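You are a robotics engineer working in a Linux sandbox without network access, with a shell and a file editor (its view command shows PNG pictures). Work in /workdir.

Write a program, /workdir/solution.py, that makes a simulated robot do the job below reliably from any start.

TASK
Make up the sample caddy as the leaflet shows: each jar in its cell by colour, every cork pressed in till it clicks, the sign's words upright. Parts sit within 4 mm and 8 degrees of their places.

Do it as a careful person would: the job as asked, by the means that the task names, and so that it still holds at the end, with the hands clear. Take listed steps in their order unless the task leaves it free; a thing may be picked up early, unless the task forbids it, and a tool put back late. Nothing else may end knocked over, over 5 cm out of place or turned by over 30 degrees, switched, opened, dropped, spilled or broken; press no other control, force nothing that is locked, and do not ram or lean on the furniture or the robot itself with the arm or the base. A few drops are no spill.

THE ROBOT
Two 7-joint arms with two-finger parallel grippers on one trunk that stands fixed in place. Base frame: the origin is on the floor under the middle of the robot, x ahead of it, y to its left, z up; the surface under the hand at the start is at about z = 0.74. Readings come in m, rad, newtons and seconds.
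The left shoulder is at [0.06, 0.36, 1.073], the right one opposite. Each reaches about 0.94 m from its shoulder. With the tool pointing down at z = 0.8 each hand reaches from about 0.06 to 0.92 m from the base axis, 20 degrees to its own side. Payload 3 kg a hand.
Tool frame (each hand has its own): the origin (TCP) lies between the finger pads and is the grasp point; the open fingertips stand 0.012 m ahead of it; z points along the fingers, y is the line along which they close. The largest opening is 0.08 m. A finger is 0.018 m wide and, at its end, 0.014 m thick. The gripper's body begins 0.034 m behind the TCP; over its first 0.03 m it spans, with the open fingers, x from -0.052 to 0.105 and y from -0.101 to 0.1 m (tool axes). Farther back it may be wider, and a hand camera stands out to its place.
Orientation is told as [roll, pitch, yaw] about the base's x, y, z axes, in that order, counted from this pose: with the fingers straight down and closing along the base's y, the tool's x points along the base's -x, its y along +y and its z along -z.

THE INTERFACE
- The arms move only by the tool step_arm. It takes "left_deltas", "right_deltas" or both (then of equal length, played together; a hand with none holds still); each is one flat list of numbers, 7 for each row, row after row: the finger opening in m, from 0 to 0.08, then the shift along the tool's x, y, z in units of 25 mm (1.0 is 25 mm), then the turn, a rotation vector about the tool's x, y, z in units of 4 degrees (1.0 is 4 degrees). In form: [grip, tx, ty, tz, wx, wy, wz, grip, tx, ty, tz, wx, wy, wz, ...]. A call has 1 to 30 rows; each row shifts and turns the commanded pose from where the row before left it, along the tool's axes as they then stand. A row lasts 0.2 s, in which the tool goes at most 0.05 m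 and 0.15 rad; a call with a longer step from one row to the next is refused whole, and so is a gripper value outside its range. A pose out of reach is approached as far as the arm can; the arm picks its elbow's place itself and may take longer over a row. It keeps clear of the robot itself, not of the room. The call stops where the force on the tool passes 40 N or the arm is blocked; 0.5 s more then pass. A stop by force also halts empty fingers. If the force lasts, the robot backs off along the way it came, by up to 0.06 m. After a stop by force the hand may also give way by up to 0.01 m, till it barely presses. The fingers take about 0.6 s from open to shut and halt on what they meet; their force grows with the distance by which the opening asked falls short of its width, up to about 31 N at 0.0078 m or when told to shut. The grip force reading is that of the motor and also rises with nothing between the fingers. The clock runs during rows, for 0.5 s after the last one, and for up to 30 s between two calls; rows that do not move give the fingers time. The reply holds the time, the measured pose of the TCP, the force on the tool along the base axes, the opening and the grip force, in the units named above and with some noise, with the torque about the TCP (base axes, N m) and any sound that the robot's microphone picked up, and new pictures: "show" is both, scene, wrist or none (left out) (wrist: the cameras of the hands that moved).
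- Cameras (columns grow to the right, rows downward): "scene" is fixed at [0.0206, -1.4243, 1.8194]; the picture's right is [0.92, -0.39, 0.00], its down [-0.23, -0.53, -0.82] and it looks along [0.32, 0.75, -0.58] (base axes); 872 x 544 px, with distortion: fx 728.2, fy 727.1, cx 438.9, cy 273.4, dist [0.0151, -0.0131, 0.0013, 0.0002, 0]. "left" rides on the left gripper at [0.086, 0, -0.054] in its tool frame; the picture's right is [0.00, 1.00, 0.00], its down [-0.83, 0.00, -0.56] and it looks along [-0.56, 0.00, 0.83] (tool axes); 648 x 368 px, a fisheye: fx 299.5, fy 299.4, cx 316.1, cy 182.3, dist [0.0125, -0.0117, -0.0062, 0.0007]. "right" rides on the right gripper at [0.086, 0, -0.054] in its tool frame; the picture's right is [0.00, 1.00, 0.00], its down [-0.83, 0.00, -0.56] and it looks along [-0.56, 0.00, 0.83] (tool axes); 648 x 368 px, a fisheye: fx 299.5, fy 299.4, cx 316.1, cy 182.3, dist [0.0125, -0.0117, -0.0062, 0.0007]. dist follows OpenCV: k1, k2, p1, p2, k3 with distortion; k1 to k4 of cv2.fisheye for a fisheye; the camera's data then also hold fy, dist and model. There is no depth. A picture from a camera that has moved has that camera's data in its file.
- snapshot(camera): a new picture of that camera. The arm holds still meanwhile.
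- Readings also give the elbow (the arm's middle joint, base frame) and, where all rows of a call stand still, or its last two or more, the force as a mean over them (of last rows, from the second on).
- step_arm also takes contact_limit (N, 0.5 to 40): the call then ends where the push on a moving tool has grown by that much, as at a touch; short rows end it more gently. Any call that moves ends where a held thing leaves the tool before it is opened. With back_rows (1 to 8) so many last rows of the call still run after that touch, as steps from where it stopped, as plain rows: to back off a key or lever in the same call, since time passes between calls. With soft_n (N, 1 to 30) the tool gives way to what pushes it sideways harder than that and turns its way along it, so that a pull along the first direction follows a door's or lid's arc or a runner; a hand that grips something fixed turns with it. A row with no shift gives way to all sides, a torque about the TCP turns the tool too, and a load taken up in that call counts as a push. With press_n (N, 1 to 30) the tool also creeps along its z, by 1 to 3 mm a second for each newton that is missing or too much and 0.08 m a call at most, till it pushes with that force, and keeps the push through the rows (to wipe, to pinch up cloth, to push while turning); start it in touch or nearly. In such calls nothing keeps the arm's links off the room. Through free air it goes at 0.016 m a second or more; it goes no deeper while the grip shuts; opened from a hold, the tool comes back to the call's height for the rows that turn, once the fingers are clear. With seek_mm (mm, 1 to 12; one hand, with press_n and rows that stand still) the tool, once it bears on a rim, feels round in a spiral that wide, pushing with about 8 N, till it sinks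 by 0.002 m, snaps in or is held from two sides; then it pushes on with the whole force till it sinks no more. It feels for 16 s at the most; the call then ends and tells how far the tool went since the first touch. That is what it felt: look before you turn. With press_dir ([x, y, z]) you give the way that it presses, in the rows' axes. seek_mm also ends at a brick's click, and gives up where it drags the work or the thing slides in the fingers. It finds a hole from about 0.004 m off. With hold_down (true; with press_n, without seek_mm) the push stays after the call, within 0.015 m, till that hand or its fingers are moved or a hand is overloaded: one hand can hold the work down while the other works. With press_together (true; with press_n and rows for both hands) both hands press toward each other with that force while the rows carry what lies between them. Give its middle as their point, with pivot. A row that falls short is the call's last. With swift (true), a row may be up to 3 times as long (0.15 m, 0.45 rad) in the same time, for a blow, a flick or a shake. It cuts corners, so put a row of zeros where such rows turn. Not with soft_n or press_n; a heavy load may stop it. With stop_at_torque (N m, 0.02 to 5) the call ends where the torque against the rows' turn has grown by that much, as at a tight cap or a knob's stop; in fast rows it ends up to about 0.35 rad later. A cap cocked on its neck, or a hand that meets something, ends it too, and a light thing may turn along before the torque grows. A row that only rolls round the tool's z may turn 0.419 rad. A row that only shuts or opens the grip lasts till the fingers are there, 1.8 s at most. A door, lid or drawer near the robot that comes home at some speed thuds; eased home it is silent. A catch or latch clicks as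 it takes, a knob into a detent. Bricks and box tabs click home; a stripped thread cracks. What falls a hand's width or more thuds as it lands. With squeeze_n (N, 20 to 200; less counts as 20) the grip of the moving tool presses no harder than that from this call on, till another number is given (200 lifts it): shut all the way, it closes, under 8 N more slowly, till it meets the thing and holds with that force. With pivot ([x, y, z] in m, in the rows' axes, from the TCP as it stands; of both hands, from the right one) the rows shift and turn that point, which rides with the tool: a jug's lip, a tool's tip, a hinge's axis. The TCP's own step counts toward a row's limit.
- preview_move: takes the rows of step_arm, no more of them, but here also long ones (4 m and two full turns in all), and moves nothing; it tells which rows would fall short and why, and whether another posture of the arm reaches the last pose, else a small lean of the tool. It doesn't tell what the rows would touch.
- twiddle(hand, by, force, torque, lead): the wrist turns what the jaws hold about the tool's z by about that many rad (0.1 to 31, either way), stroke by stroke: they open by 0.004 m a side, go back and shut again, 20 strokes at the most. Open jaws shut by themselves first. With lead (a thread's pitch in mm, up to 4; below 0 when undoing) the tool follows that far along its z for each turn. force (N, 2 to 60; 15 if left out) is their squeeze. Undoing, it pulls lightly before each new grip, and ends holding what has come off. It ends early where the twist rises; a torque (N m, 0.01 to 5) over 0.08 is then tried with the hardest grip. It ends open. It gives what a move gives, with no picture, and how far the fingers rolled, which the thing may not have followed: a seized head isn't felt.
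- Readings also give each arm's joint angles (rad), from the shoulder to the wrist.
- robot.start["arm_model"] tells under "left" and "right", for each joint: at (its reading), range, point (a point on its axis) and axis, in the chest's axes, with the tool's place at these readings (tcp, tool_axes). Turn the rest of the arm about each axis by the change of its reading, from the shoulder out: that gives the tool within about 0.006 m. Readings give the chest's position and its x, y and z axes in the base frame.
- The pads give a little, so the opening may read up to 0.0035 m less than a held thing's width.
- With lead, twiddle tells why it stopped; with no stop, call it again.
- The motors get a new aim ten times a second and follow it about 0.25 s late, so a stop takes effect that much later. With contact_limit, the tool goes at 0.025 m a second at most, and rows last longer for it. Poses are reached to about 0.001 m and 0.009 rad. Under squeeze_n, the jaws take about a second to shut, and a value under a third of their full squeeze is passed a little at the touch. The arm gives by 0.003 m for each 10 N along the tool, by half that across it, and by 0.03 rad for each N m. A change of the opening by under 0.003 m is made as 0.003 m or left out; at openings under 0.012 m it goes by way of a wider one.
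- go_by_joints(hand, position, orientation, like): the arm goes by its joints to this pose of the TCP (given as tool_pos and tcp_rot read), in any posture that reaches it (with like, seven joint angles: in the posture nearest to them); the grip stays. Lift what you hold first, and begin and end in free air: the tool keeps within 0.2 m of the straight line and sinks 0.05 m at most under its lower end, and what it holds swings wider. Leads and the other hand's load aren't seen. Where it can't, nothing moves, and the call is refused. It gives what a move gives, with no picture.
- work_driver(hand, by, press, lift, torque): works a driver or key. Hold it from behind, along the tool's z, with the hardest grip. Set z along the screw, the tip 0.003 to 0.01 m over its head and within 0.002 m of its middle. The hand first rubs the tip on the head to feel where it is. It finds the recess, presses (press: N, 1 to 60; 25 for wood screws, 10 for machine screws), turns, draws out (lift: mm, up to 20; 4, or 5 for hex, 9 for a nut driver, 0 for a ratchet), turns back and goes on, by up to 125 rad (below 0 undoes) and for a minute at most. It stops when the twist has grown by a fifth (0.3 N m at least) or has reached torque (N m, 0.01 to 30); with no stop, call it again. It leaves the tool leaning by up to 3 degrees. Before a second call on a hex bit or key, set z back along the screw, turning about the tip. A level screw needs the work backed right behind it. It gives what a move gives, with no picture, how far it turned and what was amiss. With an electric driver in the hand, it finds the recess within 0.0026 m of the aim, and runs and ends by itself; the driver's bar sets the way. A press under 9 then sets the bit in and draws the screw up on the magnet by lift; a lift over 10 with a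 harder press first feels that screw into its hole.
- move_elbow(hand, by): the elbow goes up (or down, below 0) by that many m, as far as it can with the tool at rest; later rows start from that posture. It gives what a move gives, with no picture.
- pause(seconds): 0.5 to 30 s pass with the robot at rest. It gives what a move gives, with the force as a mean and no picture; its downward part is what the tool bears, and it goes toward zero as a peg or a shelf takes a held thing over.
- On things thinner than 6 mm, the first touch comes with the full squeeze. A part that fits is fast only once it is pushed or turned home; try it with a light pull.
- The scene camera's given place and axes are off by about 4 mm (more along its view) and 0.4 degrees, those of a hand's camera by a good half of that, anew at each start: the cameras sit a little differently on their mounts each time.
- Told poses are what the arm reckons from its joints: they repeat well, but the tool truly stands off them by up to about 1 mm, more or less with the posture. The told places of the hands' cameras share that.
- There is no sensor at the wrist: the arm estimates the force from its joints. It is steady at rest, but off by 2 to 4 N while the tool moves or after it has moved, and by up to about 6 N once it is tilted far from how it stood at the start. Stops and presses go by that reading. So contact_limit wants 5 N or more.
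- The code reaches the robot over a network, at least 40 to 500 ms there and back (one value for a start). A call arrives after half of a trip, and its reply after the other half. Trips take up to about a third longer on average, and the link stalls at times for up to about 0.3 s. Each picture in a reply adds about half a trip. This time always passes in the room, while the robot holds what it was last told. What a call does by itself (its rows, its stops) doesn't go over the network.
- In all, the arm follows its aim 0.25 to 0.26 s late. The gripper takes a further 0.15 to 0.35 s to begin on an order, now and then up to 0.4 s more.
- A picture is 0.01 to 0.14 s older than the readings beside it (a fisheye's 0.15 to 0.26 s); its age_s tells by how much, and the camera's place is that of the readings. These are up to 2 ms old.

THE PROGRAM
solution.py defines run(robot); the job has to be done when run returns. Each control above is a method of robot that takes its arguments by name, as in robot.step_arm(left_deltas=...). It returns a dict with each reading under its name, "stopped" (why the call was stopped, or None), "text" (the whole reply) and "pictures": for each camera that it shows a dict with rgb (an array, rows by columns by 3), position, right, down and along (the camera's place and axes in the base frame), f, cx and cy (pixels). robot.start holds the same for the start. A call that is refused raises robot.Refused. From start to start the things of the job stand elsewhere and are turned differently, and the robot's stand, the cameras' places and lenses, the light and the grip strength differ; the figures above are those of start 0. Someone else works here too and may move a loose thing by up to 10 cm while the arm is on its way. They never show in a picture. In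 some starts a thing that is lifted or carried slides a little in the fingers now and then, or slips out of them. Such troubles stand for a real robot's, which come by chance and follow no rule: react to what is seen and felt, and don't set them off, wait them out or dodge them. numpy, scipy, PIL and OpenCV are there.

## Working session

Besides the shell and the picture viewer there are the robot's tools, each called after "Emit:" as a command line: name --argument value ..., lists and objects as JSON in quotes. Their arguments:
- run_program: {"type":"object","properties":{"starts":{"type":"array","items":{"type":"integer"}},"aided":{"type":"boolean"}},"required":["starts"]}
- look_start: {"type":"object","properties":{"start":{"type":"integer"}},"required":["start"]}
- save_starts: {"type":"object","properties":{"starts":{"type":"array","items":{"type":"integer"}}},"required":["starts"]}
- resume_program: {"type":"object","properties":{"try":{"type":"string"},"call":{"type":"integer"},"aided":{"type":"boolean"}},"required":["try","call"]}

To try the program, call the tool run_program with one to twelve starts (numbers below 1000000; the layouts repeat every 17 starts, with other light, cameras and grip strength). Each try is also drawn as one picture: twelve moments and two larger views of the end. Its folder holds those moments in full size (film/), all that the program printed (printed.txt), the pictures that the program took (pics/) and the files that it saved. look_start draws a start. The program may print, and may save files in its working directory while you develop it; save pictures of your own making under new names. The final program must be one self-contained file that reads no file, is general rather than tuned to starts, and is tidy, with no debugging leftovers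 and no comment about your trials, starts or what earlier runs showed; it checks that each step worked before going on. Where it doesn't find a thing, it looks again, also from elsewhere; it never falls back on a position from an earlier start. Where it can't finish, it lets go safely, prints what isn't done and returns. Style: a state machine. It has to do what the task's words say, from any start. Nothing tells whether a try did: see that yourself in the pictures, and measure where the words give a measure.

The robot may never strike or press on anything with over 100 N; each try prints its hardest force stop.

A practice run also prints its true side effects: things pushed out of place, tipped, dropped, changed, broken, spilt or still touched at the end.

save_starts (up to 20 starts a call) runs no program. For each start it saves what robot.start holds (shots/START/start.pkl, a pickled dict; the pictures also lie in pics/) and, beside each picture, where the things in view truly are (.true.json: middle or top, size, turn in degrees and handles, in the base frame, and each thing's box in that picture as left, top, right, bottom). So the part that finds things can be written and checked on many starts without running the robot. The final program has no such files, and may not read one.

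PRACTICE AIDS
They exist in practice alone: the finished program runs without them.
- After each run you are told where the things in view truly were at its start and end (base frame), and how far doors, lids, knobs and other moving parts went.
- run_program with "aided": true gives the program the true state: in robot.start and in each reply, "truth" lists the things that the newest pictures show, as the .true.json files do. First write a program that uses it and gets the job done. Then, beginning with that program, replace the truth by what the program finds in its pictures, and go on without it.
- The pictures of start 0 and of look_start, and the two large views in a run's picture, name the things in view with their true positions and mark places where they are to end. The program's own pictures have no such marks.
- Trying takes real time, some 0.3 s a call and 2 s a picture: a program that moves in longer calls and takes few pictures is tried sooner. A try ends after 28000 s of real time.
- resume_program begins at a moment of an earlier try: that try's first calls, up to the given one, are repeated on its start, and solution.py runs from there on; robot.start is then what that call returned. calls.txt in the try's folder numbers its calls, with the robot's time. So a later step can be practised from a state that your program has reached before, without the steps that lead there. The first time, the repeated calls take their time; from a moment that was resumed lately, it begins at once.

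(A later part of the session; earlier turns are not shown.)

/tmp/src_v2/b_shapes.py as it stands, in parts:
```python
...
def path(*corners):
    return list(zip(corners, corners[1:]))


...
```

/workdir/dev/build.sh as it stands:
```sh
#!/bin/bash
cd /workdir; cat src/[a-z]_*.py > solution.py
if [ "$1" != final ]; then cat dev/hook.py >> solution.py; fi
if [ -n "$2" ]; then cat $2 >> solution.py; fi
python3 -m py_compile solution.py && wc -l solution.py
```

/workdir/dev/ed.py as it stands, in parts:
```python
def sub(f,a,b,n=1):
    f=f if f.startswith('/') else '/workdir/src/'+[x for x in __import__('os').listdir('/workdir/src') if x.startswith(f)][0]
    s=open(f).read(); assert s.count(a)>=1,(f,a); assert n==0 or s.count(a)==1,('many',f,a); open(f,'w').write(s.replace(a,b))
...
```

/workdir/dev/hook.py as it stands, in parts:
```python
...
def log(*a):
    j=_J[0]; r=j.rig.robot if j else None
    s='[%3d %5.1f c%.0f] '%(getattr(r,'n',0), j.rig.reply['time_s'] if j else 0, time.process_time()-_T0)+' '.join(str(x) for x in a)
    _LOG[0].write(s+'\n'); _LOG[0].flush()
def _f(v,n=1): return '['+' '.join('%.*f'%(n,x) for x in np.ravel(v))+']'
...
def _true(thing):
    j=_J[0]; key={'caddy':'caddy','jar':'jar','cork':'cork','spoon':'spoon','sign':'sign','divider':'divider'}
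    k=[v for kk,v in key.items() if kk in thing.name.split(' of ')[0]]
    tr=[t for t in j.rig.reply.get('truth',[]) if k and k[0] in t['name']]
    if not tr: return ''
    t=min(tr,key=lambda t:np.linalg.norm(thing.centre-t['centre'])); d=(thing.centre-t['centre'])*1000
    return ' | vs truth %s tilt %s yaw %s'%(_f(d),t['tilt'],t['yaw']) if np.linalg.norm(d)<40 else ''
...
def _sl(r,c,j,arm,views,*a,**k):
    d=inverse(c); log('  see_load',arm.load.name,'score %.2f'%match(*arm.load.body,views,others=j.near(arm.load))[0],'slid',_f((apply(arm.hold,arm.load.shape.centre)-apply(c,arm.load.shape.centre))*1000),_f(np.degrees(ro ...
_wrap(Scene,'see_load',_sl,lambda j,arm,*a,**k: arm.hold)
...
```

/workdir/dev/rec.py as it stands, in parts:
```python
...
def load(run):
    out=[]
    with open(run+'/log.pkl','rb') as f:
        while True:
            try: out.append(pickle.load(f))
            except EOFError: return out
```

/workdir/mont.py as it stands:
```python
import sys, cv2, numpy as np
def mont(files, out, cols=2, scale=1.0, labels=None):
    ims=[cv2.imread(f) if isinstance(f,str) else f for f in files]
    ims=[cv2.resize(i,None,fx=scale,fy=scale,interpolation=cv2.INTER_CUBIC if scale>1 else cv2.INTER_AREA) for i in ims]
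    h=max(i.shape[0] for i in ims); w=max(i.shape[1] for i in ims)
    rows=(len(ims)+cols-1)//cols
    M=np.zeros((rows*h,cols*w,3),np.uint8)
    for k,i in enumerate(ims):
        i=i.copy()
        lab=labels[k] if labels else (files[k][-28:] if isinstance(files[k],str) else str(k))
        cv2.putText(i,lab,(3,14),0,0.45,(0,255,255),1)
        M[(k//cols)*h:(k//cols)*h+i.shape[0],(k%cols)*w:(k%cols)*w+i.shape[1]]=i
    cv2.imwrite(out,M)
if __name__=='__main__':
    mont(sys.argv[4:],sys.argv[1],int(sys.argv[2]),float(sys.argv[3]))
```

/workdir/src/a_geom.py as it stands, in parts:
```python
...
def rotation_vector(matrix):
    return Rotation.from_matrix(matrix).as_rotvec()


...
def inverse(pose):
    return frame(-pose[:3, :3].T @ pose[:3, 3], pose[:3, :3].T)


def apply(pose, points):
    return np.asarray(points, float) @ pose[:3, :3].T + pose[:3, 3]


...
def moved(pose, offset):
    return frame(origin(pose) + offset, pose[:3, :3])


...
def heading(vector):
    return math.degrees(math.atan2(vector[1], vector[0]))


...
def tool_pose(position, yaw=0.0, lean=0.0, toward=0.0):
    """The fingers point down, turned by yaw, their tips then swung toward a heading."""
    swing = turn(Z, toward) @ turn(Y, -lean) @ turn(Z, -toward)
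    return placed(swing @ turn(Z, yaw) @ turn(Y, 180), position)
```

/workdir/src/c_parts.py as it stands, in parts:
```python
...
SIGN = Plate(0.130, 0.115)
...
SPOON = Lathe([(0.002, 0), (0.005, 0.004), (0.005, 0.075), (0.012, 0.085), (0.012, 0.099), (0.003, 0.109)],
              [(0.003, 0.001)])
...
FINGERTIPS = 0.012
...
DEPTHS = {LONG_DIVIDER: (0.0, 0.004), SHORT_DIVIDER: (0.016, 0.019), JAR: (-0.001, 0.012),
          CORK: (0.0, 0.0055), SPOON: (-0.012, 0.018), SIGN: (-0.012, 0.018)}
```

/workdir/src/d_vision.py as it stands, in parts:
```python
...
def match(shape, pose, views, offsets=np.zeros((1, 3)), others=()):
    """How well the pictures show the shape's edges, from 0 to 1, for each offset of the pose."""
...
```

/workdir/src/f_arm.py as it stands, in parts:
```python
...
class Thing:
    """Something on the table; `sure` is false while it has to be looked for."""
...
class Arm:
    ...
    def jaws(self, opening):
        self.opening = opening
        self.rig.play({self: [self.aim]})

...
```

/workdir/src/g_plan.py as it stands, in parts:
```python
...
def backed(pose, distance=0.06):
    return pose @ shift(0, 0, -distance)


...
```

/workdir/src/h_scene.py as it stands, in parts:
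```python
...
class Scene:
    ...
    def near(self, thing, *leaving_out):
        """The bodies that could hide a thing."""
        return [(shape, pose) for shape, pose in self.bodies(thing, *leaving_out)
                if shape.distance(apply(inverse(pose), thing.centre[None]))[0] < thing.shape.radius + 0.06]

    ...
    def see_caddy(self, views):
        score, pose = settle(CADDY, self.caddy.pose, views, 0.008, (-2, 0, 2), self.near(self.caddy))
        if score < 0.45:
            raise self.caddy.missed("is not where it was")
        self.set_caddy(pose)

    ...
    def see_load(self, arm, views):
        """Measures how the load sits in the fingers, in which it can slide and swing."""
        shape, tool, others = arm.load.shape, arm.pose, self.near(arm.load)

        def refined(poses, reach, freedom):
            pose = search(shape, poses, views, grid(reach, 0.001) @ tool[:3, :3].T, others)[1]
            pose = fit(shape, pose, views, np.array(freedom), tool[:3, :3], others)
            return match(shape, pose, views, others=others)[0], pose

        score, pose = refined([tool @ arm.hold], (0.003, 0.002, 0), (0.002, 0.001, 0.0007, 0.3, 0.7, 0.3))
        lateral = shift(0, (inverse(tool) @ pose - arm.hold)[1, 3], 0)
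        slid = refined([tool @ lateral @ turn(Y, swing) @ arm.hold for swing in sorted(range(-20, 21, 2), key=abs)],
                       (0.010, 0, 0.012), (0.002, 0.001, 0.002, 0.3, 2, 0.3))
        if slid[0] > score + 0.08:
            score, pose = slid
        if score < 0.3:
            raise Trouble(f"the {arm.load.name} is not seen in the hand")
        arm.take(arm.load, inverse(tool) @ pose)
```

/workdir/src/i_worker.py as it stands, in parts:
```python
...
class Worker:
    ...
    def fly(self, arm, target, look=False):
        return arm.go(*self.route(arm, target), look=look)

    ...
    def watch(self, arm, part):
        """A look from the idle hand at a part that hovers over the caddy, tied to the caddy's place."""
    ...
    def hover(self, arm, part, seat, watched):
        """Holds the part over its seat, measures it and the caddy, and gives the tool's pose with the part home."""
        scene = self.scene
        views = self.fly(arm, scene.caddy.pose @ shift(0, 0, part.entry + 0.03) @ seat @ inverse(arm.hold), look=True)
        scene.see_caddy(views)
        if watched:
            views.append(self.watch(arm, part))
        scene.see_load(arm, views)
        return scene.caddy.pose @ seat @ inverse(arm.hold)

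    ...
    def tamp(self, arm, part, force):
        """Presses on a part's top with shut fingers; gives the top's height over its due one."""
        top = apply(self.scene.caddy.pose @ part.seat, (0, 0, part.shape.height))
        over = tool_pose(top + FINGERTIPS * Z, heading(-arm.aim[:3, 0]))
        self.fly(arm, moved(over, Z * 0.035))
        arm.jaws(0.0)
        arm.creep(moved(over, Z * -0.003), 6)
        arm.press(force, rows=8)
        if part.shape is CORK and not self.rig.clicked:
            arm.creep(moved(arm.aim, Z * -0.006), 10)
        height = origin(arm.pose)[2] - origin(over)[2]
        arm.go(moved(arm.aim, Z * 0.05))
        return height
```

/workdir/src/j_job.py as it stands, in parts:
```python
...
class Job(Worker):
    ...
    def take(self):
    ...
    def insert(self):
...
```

```bash
cd /workdir && awk '/== take spoon/,0' runs/013_start3/log.txt | cut -c1-200 | head -130
```

```text
[102 234.0 c10] == take spoon
[103 239.1 c10]   play r 15 L  [782.2 -323.3 965.6] err [-0.4 -0.8 -0.6] [0.06 0.11 -0.00] w 32.0 F [-1.0, 0.9, -0.3] j3 -0.1 
[103 239.1 c10]     settle 0.79 [839.3 -172.5 748.0] tilt 0.0 yaw -89.9 moved [1.8 0.0 0.0]
[104 243.2 c10]   play r 15 L  [789.3 -323.8 902.5] err [-0.3 -1.2 0.5] [-0.00 0.11 -0.24] w 32.0 F [-0.2, 1.4, -1.4] j3 0.2 
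[104 243.2 c10]     settle 0.73 [839.4 -172.2 748.0] tilt 0.0 yaw -89.8 moved [0.1 0.3 0.0]
[105 244.3 c10]   play r 1   [789.4 -322.9 872.3] err [-0.5 -0.5 0.3] [-0.00 0.17 -0.30] w 32.0 F [-0.1, 0.5, -1.6] j3 0.2 
[106 246.2 c10]   play r 4  {'contact_limit': 9} [789.5 -322.8 842.1] err [-0.4 -0.4 0.1] [-0.00 0.11 -0.30] w 32.0 F [-0.1, -0.2, 0.1] j3 0.2 
[107 247.7 c10]   play r 1   [789.5 -322.8 842.1] err [-0.4 -0.4 0.1] [-0.00 0.11 -0.30] w 6.5 F [-0.1, -0.3, 0.0] j3 0.2 
[108 249.7 c10]   play r 4  {'contact_limit': 15} [789.8 -323.0 877.1] err [-0.1 -0.6 0.1] [-0.00 0.11 -0.30] w 6.5 F [-0.5, 2.3, -0.3] j3 0.2  | vs truth [0.7 0.4 0.5] tilt 1 yaw -90.0
[108 249.7 c10] == insert spoon
[109 253.4 c10]   play r 14 L  [404.7 -64.3 909.0] err [0.5 0.2 0.9] [-0.00 0.11 0.08] w 6.5 F [-0.4, 0.8, -0.6] j3 0.5  | vs truth [0.6 0.1 -0.6] tilt 1 yaw -90.0
[109 253.4 c10]     settle 0.88 [412.6 16.0 740.0] tilt 0.0 yaw -90.2 moved [0.7 0.1 0.0]
[109 253.4 c10]   see_caddy  | vs truth [1.6 1.0 0.0] tilt 0 yaw -90.0
[109 253.4 c10]   see_load spoon score 0.70 slid [-2.1 -0.7 -0.0] [-0.1 0.0 0.0]  | vs truth [1.3 2.3 -0.6] tilt 1 yaw -90.0
[110 254.5 c10]   play r 1   [403.7 -66.9 890.2] err [0.1 -0.1 1.0] [-0.03 0.31 0.20] w 6.5 F [1.3, 1.4, -0.2] j3 0.5  | vs truth [1.3 2.7 0.6] tilt 1 yaw -90.0
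[111 255.3 c10]   play r 1   [404.4 -65.9 884.6] err [0.5 0.5 0.5] [0.22 -0.00 -0.20] w 6.5 F [-1.1, 1.2, -0.7] j3 0.5  | vs truth [1.4 2.9 0.0] tilt 0 yaw -91.0
[112 256.2 c10]   play r 1   [403.8 -66.9 881.3] err [0.2 0.2 0.7] [0.07 -0.15 -0.08] w 6.5 F [-0.1, 1.2, -1.1] j3 0.5  | vs truth [1.7 2.6 -0.3] tilt 1 yaw -90.0
[112 256.2 c10]   > sink
[113 257.4 c10]   play r 5  {'contact_limit': 6} [404.1 -66.3 877.9] err [0.5 0.8 0.0] [0.07 -0.15 0.03] w 6.5 F [-0.5, 1.2, 1.4] j3 0.5  | vs truth [0.9 2.2 0.3] tilt 1 yaw -90.0
[113 257.4 c10]     TEXT ['stopped in row 2 (right hand): TOUCH']
[114 262.6 c10]   play r 2  {'press_n': 10, 'seek_mm': 3} [404.3 -65.1 847.9] err [0.0 0.0 0.0] [0.00 0.00 0.00] w 6.5 F [0.5, 0.4, -1.4] j3 0.4  | vs truth [1.1 2.6 0.3] tilt 1 yaw -90.0
[114 262.6 c10]     TEXT ['the right tool went since the first touch: [-0.0001, 0.0009, -0.03]', 'stopped in row 2 (right hand): it sank and bears again, or is held from two sides;']
[114 262.6 c10]   < sink 
[115 263.7 c10]   play r 1   [404.3 -65.1 847.9] err [0.0 0.0 0.0] [0.00 0.00 0.00] w 16.6 F [0.9, 0.0, -1.7] j3 0.4 
[116 264.7 c10]   play r 2   [404.3 -65.8 897.2] err [0.0 -0.7 -0.7] [0.11 -0.00 -0.11] w 16.6 F [0.2, 1.1, -1.2] j3 0.5 
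[116 264.7 c10] == press spoon
[116 264.7 c10] == check spoon
[117 268.0 c10]   play r 9 L  [411.5 -58.1 905.6] err [-0.1 0.2 -0.4] [-0.06 -0.20 0.11] w 79.9 F [-1.2, 1.2, -0.1] j3 0.5 
[117 268.0 c10]     settle 0.82 [411.8 15.9 740.0] tilt 0.0 yaw -90.1 moved [-0.8 -0.1 0.0]
[117 268.0 c10]   see_caddy  | vs truth [0.8 0.9 0.0] tilt 0 yaw -90.0
[117 268.0 c10]     settle 0.52 [405.5 -63.7 754.0] tilt 0.0 yaw -90.1 moved [1.3 0.3 0.0]
[117 268.0 c10] == insert sign
[118 271.5 c10]   play r 13   [399.5 -450.0 1020.4] err [-0.5 -0.0 0.4] [-0.01 0.21 -0.01] w 79.9 F [-0.3, 0.7, -1.2] j3 -0.2 
[119 274.7 c10]   play l 11 L  [466.0 60.1 923.3] err [0.0 0.0 0.0] [-0.03 -0.10 -0.13] w 2.5 F [0.5, -0.7, 1.2] j3 -0.3  | vs truth [-0.0 -1.5 -1.1] tilt 0 yaw -90.0
[119 274.7 c10]     settle 0.81 [410.2 14.7 740.0] tilt 0.0 yaw -90.1 moved [-1.6 -1.2 0.0]
[119 274.7 c10]   see_caddy  | vs truth [-0.8 -0.3 0.0] tilt 0 yaw -90.0
[119 274.7 c10]   > watch
[120 278.4 c11]   play r 13 L  [391.4 -42.7 973.3] err [-0.7 0.1 0.5] [-0.02 0.17 -0.02] w 79.9 F [0.1, 1.7, 1.0] j3 0.4 
[120 278.4 c11]     settle 0.82 [412.1 16.4 740.0] tilt 0.0 yaw -90.1 moved [1.9 1.6 0.0]
[120 278.4 c11]   < watch 
[120 278.4 c11]   see_load sign score 0.80 slid [0.2 -1.5 -1.2] [-0.0 0.1 0.1]  | vs truth [-1.3 -0.6 -0.1] tilt 0 yaw -90.0
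[120 278.4 c11]   > start_in_slot
[121 279.5 c11]   play l 1   [468.0 64.6 906.1] err [0.4 -0.3 0.5] [-0.36 -0.07 -0.36] w 2.5 F [0.2, -0.5, 2.2] j3 -0.3  | vs truth [-1.7 -0.8 -0.5] tilt 6 yaw -90.0
[122 280.4 c11]   play l 1   [467.5 66.1 900.0] err [0.1 0.8 -0.2] [-0.12 -0.22 -0.18] w 2.5 F [1.1, 0.7, 1.0] j3 -0.3  | vs truth [-1.8 0.2 0.1] tilt 5 yaw -90.0
[123 281.2 c11]   play l 1   [468.1 64.3 897.3] err [0.4 0.1 0.3] [-0.39 -0.19 0.04] w 2.5 F [0.0, 0.6, 1.9] j3 -0.3  | vs truth [-1.4 -1.0 -0.3] tilt 5 yaw -90.0
[124 282.1 c11]   play l 1   [467.7 64.9 895.4] err [0.3 -0.0 0.0] [-0.15 0.09 -0.07] w 2.5 F [0.3, -0.4, 3.1] j3 -0.3  | vs truth [-2.1 -1.0 -0.5] tilt 5 yaw -90.0
[125 284.2 c11]   play l 7  {'contact_limit': 6} [467.4 65.0 887.6] err [0.0 0.1 0.2] [-0.15 0.09 -0.07] w 2.5 F [0.8, -1.0, 0.6] j3 -0.3  | vs truth [-1.4 -0.9 -0.3] tilt 5 yaw -90.0
[126 285.5 c11]   play l 3  {'contact_limit': 12} [467.9 69.4 887.6] err [0.5 -0.7 0.2] [-0.44 0.18 -0.14] w 2.5 F [0.5, -3.2, -0.6] j3 -0.3  | vs truth [-2.1 -0.7 -0.1] tilt 5 yaw -90.0
[127 286.7 c11]   play l 3  {'contact_limit': 12} [467.9 65.4 886.8] err [0.5 0.0 0.7] [-0.53 0.10 -0.01] w 2.5 F [-0.1, -2.8, 0.4] j3 -0.3  | vs truth [-1.9 -0.7 -0.3] tilt 3 yaw -90.0
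[128 288.0 c11]   play l 3  {'contact_limit': 12} [467.4 60.3 885.6] err [0.0 -0.4 1.0] [-0.23 -0.14 -0.04] w 2.5 F [-0.3, 0.9, -0.3] j3 -0.3  | vs truth [-1.2 -0.4 0.0] tilt 0 yaw -90.0
[128 288.0 c11]   < start_in_slot 
[128 288.0 c11]   > sink
[129 290.0 c11]   play l 4  {'contact_limit': 6} [467.7 60.3 860.9] err [0.3 -0.4 0.1] [-0.23 -0.09 0.05] w 2.5 F [-0.1, -0.5, 1.4] j3 -0.3  | vs truth [-0.9 -0.5 -0.7] tilt 1 yaw -90.0
[129 290.0 c11]     TEXT ['stopped in row 4 (left hand): TOUCH']
[129 290.0 c11]   < sink 
[130 291.3 c11]   play l 1   [467.7 60.3 860.9] err [0.3 -0.4 0.1] [-0.17 -0.09 0.05] w 12.6 F [0.7, 0.4, 0.7] j3 -0.3 
[131 292.4 c11]   play l 2   [467.6 60.4 910.6] err [0.2 -0.3 -0.2] [-0.17 -0.09 0.05] w 12.6 F [0.2, -2.7, 0.9] j3 -0.3 
[131 292.4 c11] == press sign
[131 292.4 c11] == check sign
[132 296.5 c11]   play l 14 L  [421.0 117.8 1086.7] err [0.3 1.2 -0.5] [-0.26 0.13 -0.07] w 79.9 F [1.1, -0.2, -1.4] j3 -0.0 
[132 296.5 c11]     settle 0.86 [408.8 16.5 740.0] tilt 0.0 yaw -90.0 moved [-1.4 1.7 0.0]
[132 296.5 c11]   see_caddy  | vs truth [-2.2 1.5 0.0] tilt 0 yaw -90.0
[132 296.5 c11]     settle 0.83 [464.4 32.0 754.0] tilt 0.0 yaw -89.6 moved [-0.4 -0.4 0.0]
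[132 296.5 c11] == return_rack 
[132 296.5 c11]   > slide_rack
[133 299.4 c11]   play l 10   [401.4 390.9 1018.7] err [0.0 0.0 0.0] [-0.14 0.25 -0.22] w 79.9 F [-1.3, -0.5, -1.5] j3 -0.6 
[134 303.3 c11]   play r 11 L  [698.2 -172.6 885.6] err [-1.4 0.0 -0.1] [-0.11 0.11 -0.11] w 32.0 F [1.1, 0.1, -1.2] j3 0.1 
[134 303.3 c12]     settle 0.79 [837.9 -172.8 748.0] tilt 0.0 yaw -89.9 moved [-1.4 -0.6 0.0]
[135 307.4 c12]   play r 15 L  [702.4 -173.2 822.2] err [-0.5 -0.2 0.7] [0.29 0.17 -0.06] w 32.0 F [-0.9, 0.1, -1.1] j3 0.4 
[135 307.4 c12]     settle 0.76 [837.8 -172.5 748.0] tilt 0.0 yaw -90.1 moved [-0.1 0.3 0.0]
[136 308.5 c12]   play r 1   [701.8 -172.3 791.9] err [-1.0 0.0 0.4] [-0.00 0.00 0.08] w 32.0 F [0.0, 0.8, -2.1] j3 0.3 
[137 310.4 c12]   play r 4  {'contact_limit': 9} [702.0 -172.4 761.9] err [-0.8 -0.1 0.4] [-0.00 0.00 -0.04] w 32.0 F [0.9, 1.4, -0.8] j3 0.3 
[138 311.8 c12]   play r 1   [701.5 -172.4 761.8] err [-1.3 -0.1 0.3] [-0.00 0.00 0.08] w 19.8 F [0.8, 1.0, -0.4] j3 0.3 
[139 314.3 c12]   play r 5  {'contact_limit': 20} [747.1 -173.9 762.0] err [0.0 0.0 0.0] [0.11 0.11 -0.04] w 19.8 F [-2.4, 0.6, -1.7] j3 0.3 
[140 315.6 c12]   play r 1   [747.5 -173.6 762.0] err [0.4 0.3 0.0] [0.00 0.11 -0.04] w 32.0 F [-0.2, 0.6, -2.0] j3 0.3 
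[141 316.9 c12]   play r 2 L  [747.8 -173.7 822.2] err [0.7 0.2 0.2] [0.00 0.11 -0.15] w 32.0 F [-0.8, 0.6, -0.4] j3 0.4 
[141 316.9 c12]     settle 0.68 [885.2 -174.6 748.0] tilt 0.0 yaw -90.4 moved [1.8 -0.4 0.0]
[141 316.9 c12]   < slide_rack 
[141 316.9 c12] == finish 
[142 320.7 c12]   play r 15   [401.3 -449.3 1020.3] err [1.3 0.7 0.3] [0.14 -0.21 -0.01] w 32.0 F [0.3, 0.9, -1.5] j3 0.2 
[142 320.7 c12] END
```

```bash
cd /workdir && ls runs/013_start3 runs/013_start3/film; head -32 runs/013_start16/log.txt | cut -c1-220
```

```text
runs/013_start3:
calls.txt
film
film.png
log.pkl
log.txt
pics
printed.txt
solution.py

runs/013_start3/film:
00_0s.png
01_19s.png
02_42s.png
03_64s.png
04_87s.png
05_106s.png
06_136s.png
07_162s.png
08_194s.png
09_230s.png
10_287s.png
11_321s.png
[  0   0.0 c0] == survey 
[  1   3.0 c0]   play l 7 L  [480.1 119.3 1000.3] err [0.1 -0.7 0.3] [-0.22 -0.08 -0.12] w 80.0 F [1.8, -1.6, 0.3] j3 0.3 
[  1   3.0 c0]   play r 11 L  [479.5 -420.8 1000.1] err [-0.5 -0.8 0.1] [-0.22 -0.08 0.28] w 80.0 F [-0.3, 0.5, -0.2] j3 -0.2 
[  2   5.5 c0]   play l 8 L  [700.4 119.6 1000.0] err [0.4 -0.4 0.0] [-0.22 -0.08 -0.12] w 80.0 F [-0.7, -2.3, 0.2] j3 0.2 
[  2   5.5 c0]   play r 8 L  [699.6 -419.7 999.8] err [-0.4 0.3 -0.2] [-0.22 -0.08 0.28] w 80.0 F [0.5, 0.3, 1.5] j3 -0.2 
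[  3   8.4 c0]   play l 10 L  [699.9 399.6 1000.1] err [-0.1 -0.4 0.1] [-0.22 -0.08 -0.12] w 80.0 F [0.0, -1.4, -0.9] j3 0.1 
[  3   8.4 c0]   play r 10 L  [699.1 -140.4 1000.2] err [-0.9 -0.4 0.2] [-0.11 -0.08 0.14] w 80.0 F [0.1, -0.4, -0.4] j3 -0.0 
[  4  10.8 c0]   play l 8 L  [479.5 399.6 1000.0] err [-0.5 -0.4 0.0] [-0.22 -0.08 -0.12] w 80.0 F [1.3, -1.2, -1.2] j3 0.1 
[  4  10.8 c0]   play r 8 L  [479.4 -140.8 999.7] err [-0.6 -0.8 -0.3] [-0.11 -0.08 0.14] w 80.0 F [-0.7, -0.1, 0.4] j3 0.0 
[  4  10.8 c1]     settle 0.77 [928.2 -171.4 748.0] tilt 0.0 yaw -89.9 moved [-11.8 3.6 0.0]
[  4  10.8 c1]     settle 0.59 [933.0 -171.7 748.0] tilt 0.0 yaw -90.0 moved [4.8 -0.3 0.0]
[  4  10.8 c1]     settle 0.73 [933.2 402.1 748.0] tilt 0.0 yaw -90.0 moved [-21.8 -2.9 0.0]
[  4  10.8 c1]     settle 0.38 [932.4 402.7 748.0] tilt 0.0 yaw -89.7 moved [-0.7 0.6 0.0]
[  4  10.8 c3]     settle 0.74 [779.2 89.8 740.0] tilt 0.0 yaw 178.0 moved [1.2 -2.7 0.0]
[  4  10.8 c3]     round 0.76 [652.5 422.0 746.8] tilt 1.4 yaw 0.0
[  4  10.8 c3]     round 0.75 [854.7 503.8 751.7] tilt 8.1 yaw -135.0
[  4  10.8 c4]     round 0.75 [683.3 353.6 747.0] tilt 1.5 yaw -0.0
[  4  10.8 c4]     round 0.64 [851.0 353.6 749.7] tilt 0.9 yaw 0.0
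[  4  10.8 c4]     round 0.58 [678.2 243.1 748.3] tilt 1.5 yaw -0.0
[  4  10.8 c5]     round 0.63 [835.5 233.9 751.6] tilt 1.2 yaw 0.0
[  4  10.8 c5] == bring_caddy 
[  5  18.2 c5]   play r 11   [399.6 -450.4 1020.2] err [-0.4 -0.4 0.2] [0.01 0.26 0.22] w 80.0 F [1.2, -0.3, -0.7] j3 -0.5 
[  6  25.0 c5]   play l 28 L  [772.9 149.6 865.7] err [-0.4 -0.4 -0.3] [0.12 0.17 0.01] w 50.1 F [-0.7, -0.3, 0.9] j3 0.4 
[  6  25.0 c5]     settle 0.88 [774.3 97.8 740.0] tilt 0.0 yaw 178.1 moved [-4.9 8.0 0.0]
[  6  25.0 c5]   see_caddy  | vs truth [-1.7 2.8 0.0] tilt 0 yaw 178.0
[  7  26.1 c5]   play l 2   [768.2 156.9 806.1] err [-0.1 -1.1 0.1] [-0.12 -0.11 -0.06] w 50.1 F [-1.5, -1.2, 1.1] j3 0.4 
[  8  27.4 c5]   play l 4  {'contact_limit': 9} [768.1 157.3 796.2] err [-0.2 -0.7 -0.0] [-0.11 0.00 -0.06] w 50.1 F [0.3, -0.8, 0.7] j3 0.4 
[  8  27.4 c5]     TEXT ['stopped in row 3 (left hand): TOUCH']
[  9  28.1 c5]   play l 1   [768.2 157.4 796.3] err [-0.1 -0.6 0.0] [-0.11 0.00 -0.06] w 50.1 F [0.4, -0.8, 0.5] j3 0.4 
[ 10  29.1 c5]   play l 2   [768.0 157.1 856.4] err [-0.3 -0.9 0.2] [-0.12 -0.11 -0.06] w 50.1 F [-0.1, -1.5, -0.8] j3 0.4 
[ 10  29.1 c5] TROUBLE the caddy did not come between the fingers
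[ 10  29.1 c5] == recover 
```

View /workdir/runs/013_start3/film.png

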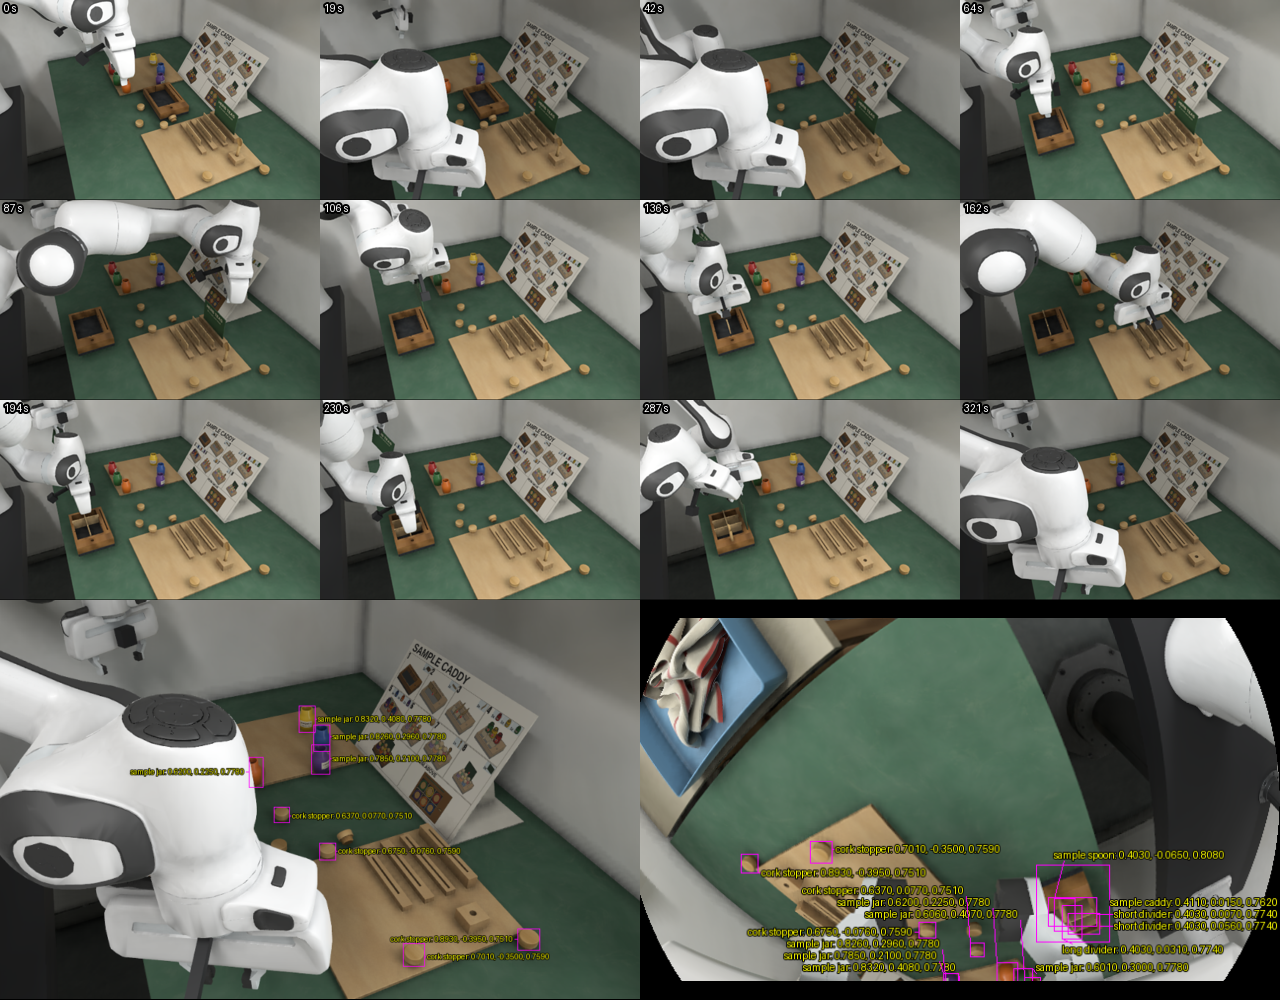

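```bash
cd /workdir && sed -n 33,75p runs/013_start16/log.txt | cut -c1-220 | grep -v round; cat dev/rec.py; sed -n 8,12p runs/013_start16/calls.txt
```

```text
[ 11  31.6 c5]   play l 6  {'contact_limit': 25} [767.5 157.5 906.5] err [-0.8 -0.5 0.3] [-0.12 -0.11 -0.06] w 50.1 F [-1.4, -1.2, -1.4] j3 0.4 
[ 11  31.6 c5] == survey 
[ 12  38.1 c5]   play l 28 L  [439.2 119.8 1029.9] err [-0.8 -0.2 -0.1] [-0.10 0.10 -0.07] w 50.1 F [0.7, -1.0, -0.8] j3 0.3 
[ 12  38.1 c5]   play r 12 L  [439.4 -420.0 1030.1] err [-0.6 0.0 0.1] [-0.00 0.21 0.23] w 80.0 F [-0.5, 0.1, -0.5] j3 -0.3 
[ 13  40.6 c5]   play l 8 L  [659.4 119.3 1029.7] err [-0.6 -0.7 -0.3] [-0.10 -0.02 -0.12] w 50.1 F [-0.9, -1.6, -0.4] j3 0.2 
[ 13  40.6 c5]   play r 8 L  [659.6 -419.8 1029.1] err [-0.4 0.2 -0.9] [-0.00 0.21 0.23] w 80.0 F [0.0, 0.9, -0.8] j3 -0.2 
[ 14  43.5 c5]   play l 10 L  [659.9 399.8 1029.7] err [-0.1 -0.2 -0.3] [-0.21 -0.02 -0.08] w 50.1 F [0.4, -1.9, -0.9] j3 0.1 
[ 14  43.5 c5]   play r 10 L  [659.0 -139.7 1029.2] err [-1.0 0.3 -0.8] [-0.00 0.21 0.23] w 80.0 F [0.8, -0.3, 0.8] j3 -0.1 
[ 15  46.0 c6]   play l 8 L  [439.8 399.5 1029.0] err [-0.2 -0.5 -1.0] [-0.10 -0.02 -0.12] w 50.1 F [1.0, -2.5, 0.4] j3 0.0 
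[ 15  46.0 c6]   play r 8 L  [439.2 -140.8 1030.3] err [-0.8 -0.8 0.3] [-0.00 0.21 0.23] w 80.0 F [0.1, -0.3, -0.6] j3 -0.1 
[ 15  46.0 c6]     settle 0.81 [929.2 -171.3 748.0] tilt 0.0 yaw -89.8 moved [19.2 -1.3 0.0]
[ 15  46.0 c6]     settle 0.67 [933.9 -171.2 748.0] tilt 0.0 yaw -89.9 moved [4.8 0.1 0.0]
[ 15  46.0 c6]     settle 0.81 [931.8 402.3 748.0] tilt 0.0 yaw -89.9 moved [16.8 -17.7 0.0]
[ 15  46.0 c6]     settle 0.38 [931.8 402.5 748.0] tilt 0.0 yaw -89.9 moved [-0.0 0.2 0.0]
[ 15  46.0 c8]     settle 0.75 [687.3 57.0 740.0] tilt 0.0 yaw 177.0 moved [0.9 -1.9 0.0]
[ 15  46.0 c10] == bring_caddy 
[ 16  53.9 c10]   play r 12   [399.8 -450.9 1020.2] err [-0.2 -0.9 0.2] [0.26 0.45 0.10] w 80.0 F [0.0, -0.1, -0.3] j3 -0.5 
[ 17  60.3 c10]   play l 28 L  [682.2 116.5 866.1] err [-0.2 -0.9 0.1] [-0.12 -0.11 -0.18] w 50.1 F [-0.1, -0.7, 0.4] j3 0.4 
[ 17  60.3 c11]     settle 0.87 [683.1 65.2 740.0] tilt 0.0 yaw 177.3 moved [-4.3 8.1 0.0]
[ 17  60.3 c11]   see_caddy  | vs truth [-1.9 3.2 0.0] tilt 0 yaw 177.0
[ 18  61.3 c11]   play l 2   [677.8 124.3 805.7] err [-0.1 -1.2 -0.3] [-0.12 -0.11 -0.46] w 50.1 F [-0.5, -0.2, 0.6] j3 0.3 
[ 19  63.1 c11]   play l 4  {'contact_limit': 9} [677.0 124.5 776.3] err [-0.9 -1.0 0.3] [-0.12 -0.11 -0.46] w 50.1 F [-0.3, -1.8, 1.0] j3 0.3 
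[ 20  64.4 c11]   play l 1   [677.0 123.2 776.1] err [0.0 0.0 0.0] [-0.01 -0.11 -0.46] w 10.0 F [0.1, -3.6, 0.1] j3 0.3 
[ 21  66.7 c11]   play l 5  {'contact_limit': 30} [677.3 125.0 817.8] err [0.3 1.8 -0.3] [-0.01 -0.11 -0.46] w 13.3 F [-1.0, -1.2, -12.2] j3 0.3  | vs truth [-1.6 -0.0 10.7] tilt 10 yaw 177.0
[ 22  72.2 c11]   play l 25   [381.8 14.7 788.3] err [-0.5 3.4 0.2] [-0.12 -0.11 -0.92] w 11.7 F [-0.9, -1.0, -7.5] j3 0.1  | vs truth [-1.4 -2.5 7.3] tilt 5 yaw -91.0
[ 23  73.6 c11]   play l 2  {'contact_limit': 14} [381.1 13.8 778.1] err [-1.2 2.5 0.1] [-0.35 -0.40 -0.87] w 10.1 F [2.4, -1.1, -6.9] j3 0.1  | vs truth [-3.0 -2.4 2.3] tilt 0 yaw -91.0
[ 23  73.6 c11]     TEXT ['stopped in row 2 (left hand): TOUCH']
[ 24  75.0 c11]   play l 1   [382.4 14.2 778.1] err [0.0 0.0 0.0] [0.00 0.11 -0.35] w 50.1 F [0.5, -2.4, 0.4] j3 0.1 
[ 25  75.9 c11]   play l 2   [382.2 14.5 838.4] err [-0.2 0.4 0.3] [-0.11 0.12 -0.35] w 50.1 F [-0.1, -2.1, -0.8] j3 0.2 
[ 25  75.9 c11] == calibrate 
[ 26  79.5 c11]   play l 11 L  [431.9 15.5 881.3] err [-0.5 -0.1 -0.2] [0.16 -0.04 -0.11] w 80.0 F [-0.5, -1.3, -0.7] j3 0.4 
[ 27  83.0 c11]   play l 13 L  [441.8 11.8 881.0] err [-0.5 0.3 -0.5] [-0.08 -0.14 -0.17] w 80.0 F [0.8, -1.1, 0.0] j3 0.2 
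[ 28  86.6 c11]   play l 14 L  [448.5 21.5 881.4] err [-0.2 -0.0 -0.1] [-0.09 -0.13 -0.55] w 80.0 F [-0.1, -0.8, 0.3] j3 0.0 
[ 28  86.6 c11]     settle 0.61 [438.1 20.0 740.0] tilt 0.0 yaw -90.7 moved [-1.9 -0.0 0.0]
[ 28  86.6 c11]     mount [3.18 -1.41 -3.23] [0.16 0.10 0.02] [441.5 22.5 740.0] tilt 0.0 yaw -90.8
[ 29  90.2 c11]   play l 12   [401.7 390.8 1019.9] err [0.0 0.0 0.0] [0.00 0.00 -0.33] w 80.0 F [-0.1, -1.8, -1.2] j3 -0.5 
[ 30  94.0 c11]   play r 15 L  [432.8 27.5 882.1] err [-1.0 0.6 0.6] [0.00 0.00 0.00] w 80.0 F [0.3, 0.4, 0.0] j3 -0.2 
"""dev only: records replies so that a run can be replayed offline"""
import pickle, time, cv2, numpy as np
def pack(r):
    r=dict(r)
    if r.get('pictures'):
        r['pictures']={k:{**v,'rgb':cv2.imencode('.png',np.asarray(v['rgb']),[cv2.IMWRITE_PNG_COMPRESSION,1])[1]} for k,v in r['pictures'].items()}
    return r
def unpack(r):
    r=dict(r)
    if r.get('pictures'):
        r['pictures']={k:{**v,'rgb':cv2.imdecode(v['rgb'],1)} for k,v in r['pictures'].items()}
    return r
class Rec:
    def __init__(s,robot,resume=None):
        s._old=[]; start=robot.start
        if resume:
            s._old=[l for l in load(resume[0]) if 'refused' not in l[2]][:resume[1]+1]; start=unpack(s._old[0][2])
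        s._r=robot; s.start=start; s.Refused=robot.Refused; s._f=open('log.pkl','wb'); s.n=0; s.last=start; s.diverged=[]
        pickle.dump(('start',{},pack(start),time.time()),s._f); s._f.flush()
    def __getattr__(s,name):
        f=getattr(s._r,name)
        def call(**kw):
            if s.n+1<len(s._old):
                s.n+=1; l=s._old[s.n]; pickle.dump(l,s._f); s._old[s.n]=None
                for k,v in kw.items():
                    if k.endswith('deltas') and (len(v)!=len(l[1].get(k,[])) or np.abs(np.subtract(v,l[1][k])).max()>.02): s.diverged.append(s.n); print('diverged',s.n) if len(s.diverged)<3 else 0
                s.last=unpack(l[2]); return s.last
            try: r=f(**kw)
            except s.Refused as e:
                pickle.dump((name,kw,{'refused':str(e)},time.time()),s._f); s._f.flush(); raise
            s.n+=1; s.last=r
            pickle.dump((name,kw,pack(r),time.time()),s._f); s._f.flush()
            return r
        return call
def load(run):
    out=[]
    with open(run+'/log.pkl','rb') as f:
        while True:
            try: out.append(pickle.load(f))
            except EOFError: return out
8 27.4 s step_arm
9 28.1 s step_arm
10 29.1 s step_arm
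11 31.6 s step_arm
12 38.1 s step_arm
```

```bash
cd /workdir && cat dev/vz.py; ls runs/013_start16/pics | head -30
```

```text
import sys,glob,os,time
sys.path.insert(0,'/workdir'); sys.path.insert(0,'/workdir/dev')
os.environ['OPENBLAS_NUM_THREADS']='1'
for f in sorted(glob.glob('/workdir/src/[a-z]_*.py')): exec(compile(open(f).read(),f,'exec'))
from rec import load,unpack
from mont import mont
np.set_printoptions(precision=4,suppress=True,linewidth=160)
def tpose(r,h): return frame(r[h+'_tool_pos'],Rotation.from_euler('xyz',r[h+'_tcp_rot']).as_matrix()@np.diag([-1.,1,-1]))
def views_of(r,mounts=None):
    r=unpack(r); bl=[(hand_shape(round(r[h+'_gripper_width']*1000)),tpose(r,h)) for h in ('left','right')]
    out=[]
    for h in ('left','right'):
        if h in (r.get('pictures') or {}):
            v=View(r['pictures'][h],np.eye(4) if mounts is None else mounts[h],bl); v.side=h; v.tool=tpose(r,h); out.append(v)
    return out
def draw(view,things,scale=2,crop=None,gain=1.3,others=(),rot=True):
    im=cv2.resize(np.clip(view.rgb[:,:,::-1]*gain,0,255).astype(np.uint8),None,fx=scale,fy=scale,interpolation=cv2.INTER_CUBIC)
    allp=[]
    for shape,pose in things:
        px=view.edges_of(shape,pose,others)[1]; allp.append(px)
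        for u in px: cv2.circle(im,tuple(int(x*16) for x in (u+.5)*scale-.5),12,(255,255,0),-1,16,4)
    if crop:
        c=view.project(apply(things[0][1],things[0][0].centre)[None])[0]
        w,h=crop if isinstance(crop,tuple) else (crop,crop)
        im=cv2.getRectSubPix(im,(int(w*scale),int(h*scale)),tuple(float(x) for x in np.round(c*scale)))
    return cv2.rotate(im,cv2.ROTATE_180) if rot else im
def truths(L,i=None):
    out={}
    for l in (L[:5] if i is None else [L[i]]):
        for t in l[2].get('truth',[]):
            if not any(n==t['name'] and np.linalg.norm(np.subtract(c,t['centre']))<.01 for n,c in out): out[(t['name'],tuple(t['centre']))]=t
    return list(out.values())
def ortho(view,z,xr,yr,res=.001,gain=1.2):
    xs=np.arange(xr[1],xr[0],-res); ys=np.arange(yr[1],yr[0],-res)
    P=np.stack(np.meshgrid(xs,ys,[z],indexing='ij'),-1)[:,:,0]
    return np.clip(sample(view.rgb[:,:,::-1].copy(),view.project(P))*gain,0,255).astype(np.uint8)
000_left.json
000_left.png
000_right.json
000_right.png
000_scene.json
000_scene.png
001_left.json
001_left.png
001_right.json
001_right.png
002_left.json
002_left.png
002_right.json
002_right.png
004_left.json
004_left.png
004_right.json
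004_right.png
005_left.json
005_left.png
005_right.json
005_right.png
009_left.json
009_left.png
017_left.json
017_left.png
017_right.json
017_right.png
019_left.json
019_left.png
```

```bash
cd /workdir && cat dev/ed.py && python3 - <<'E'
import sys; sys.path.insert(0,'dev')
from ed import *
sub('c_',"CORK: (0.0, 0.0055), SPOON: (-0.012, 0.018), SIGN: (-0.012, 0.018)}","CORK: (0.0, 0.0055), SPOON: (-0.002, 0.005), SIGN: (-0.002, 0.005)}")
sub('h_','''        """Measures how the load sits in the fingers, in which it can slide and swing."""
''','''        """The load's pose as the pictures show it; it can slide and swing in the fingers."""
''')
sub('h_','''        arm.take(arm.load, inverse(tool) @ pose)
''','''        return pose
''')
sub('i_','''        if watched:
            views.append(self.watch(arm, part))
        scene.see_load(arm, views)
''','''        pose = scene.see_load(arm, views)
        slide = apply(inverse(arm.pose) @ pose, part.shape.centre) - apply(arm.hold, part.shape.centre)
        if watched or math.hypot(slide[0], slide[2]) > 0.0015:
            pose = scene.see_load(arm, views + [self.watch(arm, part)])
        arm.take(part, inverse(arm.pose) @ pose)
''')
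sub('i_','''        top = apply(self.scene.caddy.pose @ part.seat, (0, 0, part.shape.height))
        over = tool_pose(top + FINGERTIPS * Z, heading(-arm.aim[:3, 0]))
        self.fly(arm, moved(over, Z * 0.035))
        arm.jaws(0.0)
''','''        def on_top():
            top = apply(self.scene.caddy.pose @ part.seat, (0, 0, part.shape.height))
            return tool_pose(top + FINGERTIPS * Z, heading(-arm.aim[:3, 0]))

        self.scene.see_caddy(self.fly(arm, moved(on_top(), Z * 0.035), look=True))
        over = on_top()
        arm.jaws(0.0)
''')
s=open('dev/hook.py').read()
s=s.replace('''    d=inverse(c); log('  see_load',arm.load.name,'score %.2f'%match(*arm.load.body,views,others=j.near(arm.load))[0],'slid',_f((apply(arm.hold,arm.load.shape.centre)-apply(c,arm.load.shape.centre))*1000),_f(np.degrees(rotation_vector((arm.hold@d)[:3,:3]))),_true(arm.load))''',
'''    d=inverse(c); h=inverse(arm.pose)@r; t=Thing(arm.load.name,arm.load.shape,r); log('  see_load',len(views),t.name,'score %.2f'%match(*t.body,views,others=j.near(arm.load))[0],'slid',_f((apply(h,t.shape.centre)-apply(c,t.shape.centre))*1000),_f(np.degrees(rotation_vector((h@d)[:3,:3]))),_true(t),'| was',_true(arm.load)[11:])''')
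open('dev/hook.py','w').write(s)
E
bash dev/build.sh dev; cat dev/kin_stubs.py | head -40
```

```text
def sub(f,a,b,n=1):
    f=f if f.startswith('/') else '/workdir/src/'+[x for x in __import__('os').listdir('/workdir/src') if x.startswith(f)][0]
    s=open(f).read(); assert s.count(a)>=1,(f,a); assert n==0 or s.count(a)==1,('many',f,a); open(f,'w').write(s.replace(a,b))
def between(f,a,b,new):
    f='/workdir/src/'+[x for x in __import__('os').listdir('/workdir/src') if x.startswith(f)][0]
    s=open(f).read(); i=s.index(a); k=s.index(b,i+1); open(f,'w').write(s[:i]+new+s[k:])
2008 solution.py
for n in ('see_caddy','see_rack','see_load'): setattr(Scene,n,lambda *a,**k: None)
def _sr(s,t,v):
    if angle(t.pose[:3,2],Z)<10: t.pose=shift(*t.centre[:2],s.ground_under(t.centre,0)[0]); return True
Scene.see_round=_sr
def _blind(name,val):
    f=g[name]
    g[name]=lambda shape,pose,views,*a,**k: f(shape,pose,views,*a,**k) if rb.n<=rb.upto or _S==[0] else val(pose)
_blind('settle',lambda p:(1,p)); _blind('fit',lambda p:p); _blind('match',lambda p:[1]); _blind('search',lambda p:(1,p[len(p)//2]))
g['fit_mount']=lambda shape,pose,views:(np.eye(4),pose)
_c=Job.close_on
def _close(j,arm,thing,grasp,widths,*a,**k):
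    rb.shut[arm.side]=0.03 if thing.shape in (JAR,CORK) else np.mean(widths); return _c(j,arm,thing,grasp,widths,*a,**k)
Job.close_on=_close
_fc=g['find_corks']; _S=[]; _V=[]; _R=[]
_sv=Job.survey
def _survey(j):
    r=_sv(j); _V.append(j.scene.overview); _R.append([t.body for t in [j.scene.rack,j.scene.caddy,j.scene.sign,*j.scene.dividers]]); return r
Job.survey=_survey
def _corks(views,area,others=()):
    if not _S:
        _S.append(0); _S[0]=_fc(_V[0],area,others+_R[0]); _S.append(g['_J'][0].scene.rack.pose)
    sc=g['_J'][0].scene; out=[]
    for s,p in _S[0]:
        if any(np.linalg.norm(origin(p)-t)<.02 for t in _T): continue
        if origin(p)[2]>.746 and p[2,2]>.9 and gap((CORK,p),[_R[0][0]])<.003: p=sc.rack.pose@inverse(_R[0][0][1])@p
        out.append((s,p))
    return out
_T=[]
def _tr(j,arm,thing):
    p=origin(thing.pose); r=_tr0(j,arm,thing); _T.append(p); return r
_tr0=Job.take_round; Job.take_round=_tr
g['find_corks']=_corks
_t=Job.tamp
Job.tamp=lambda *a: _t(*a)*0
```

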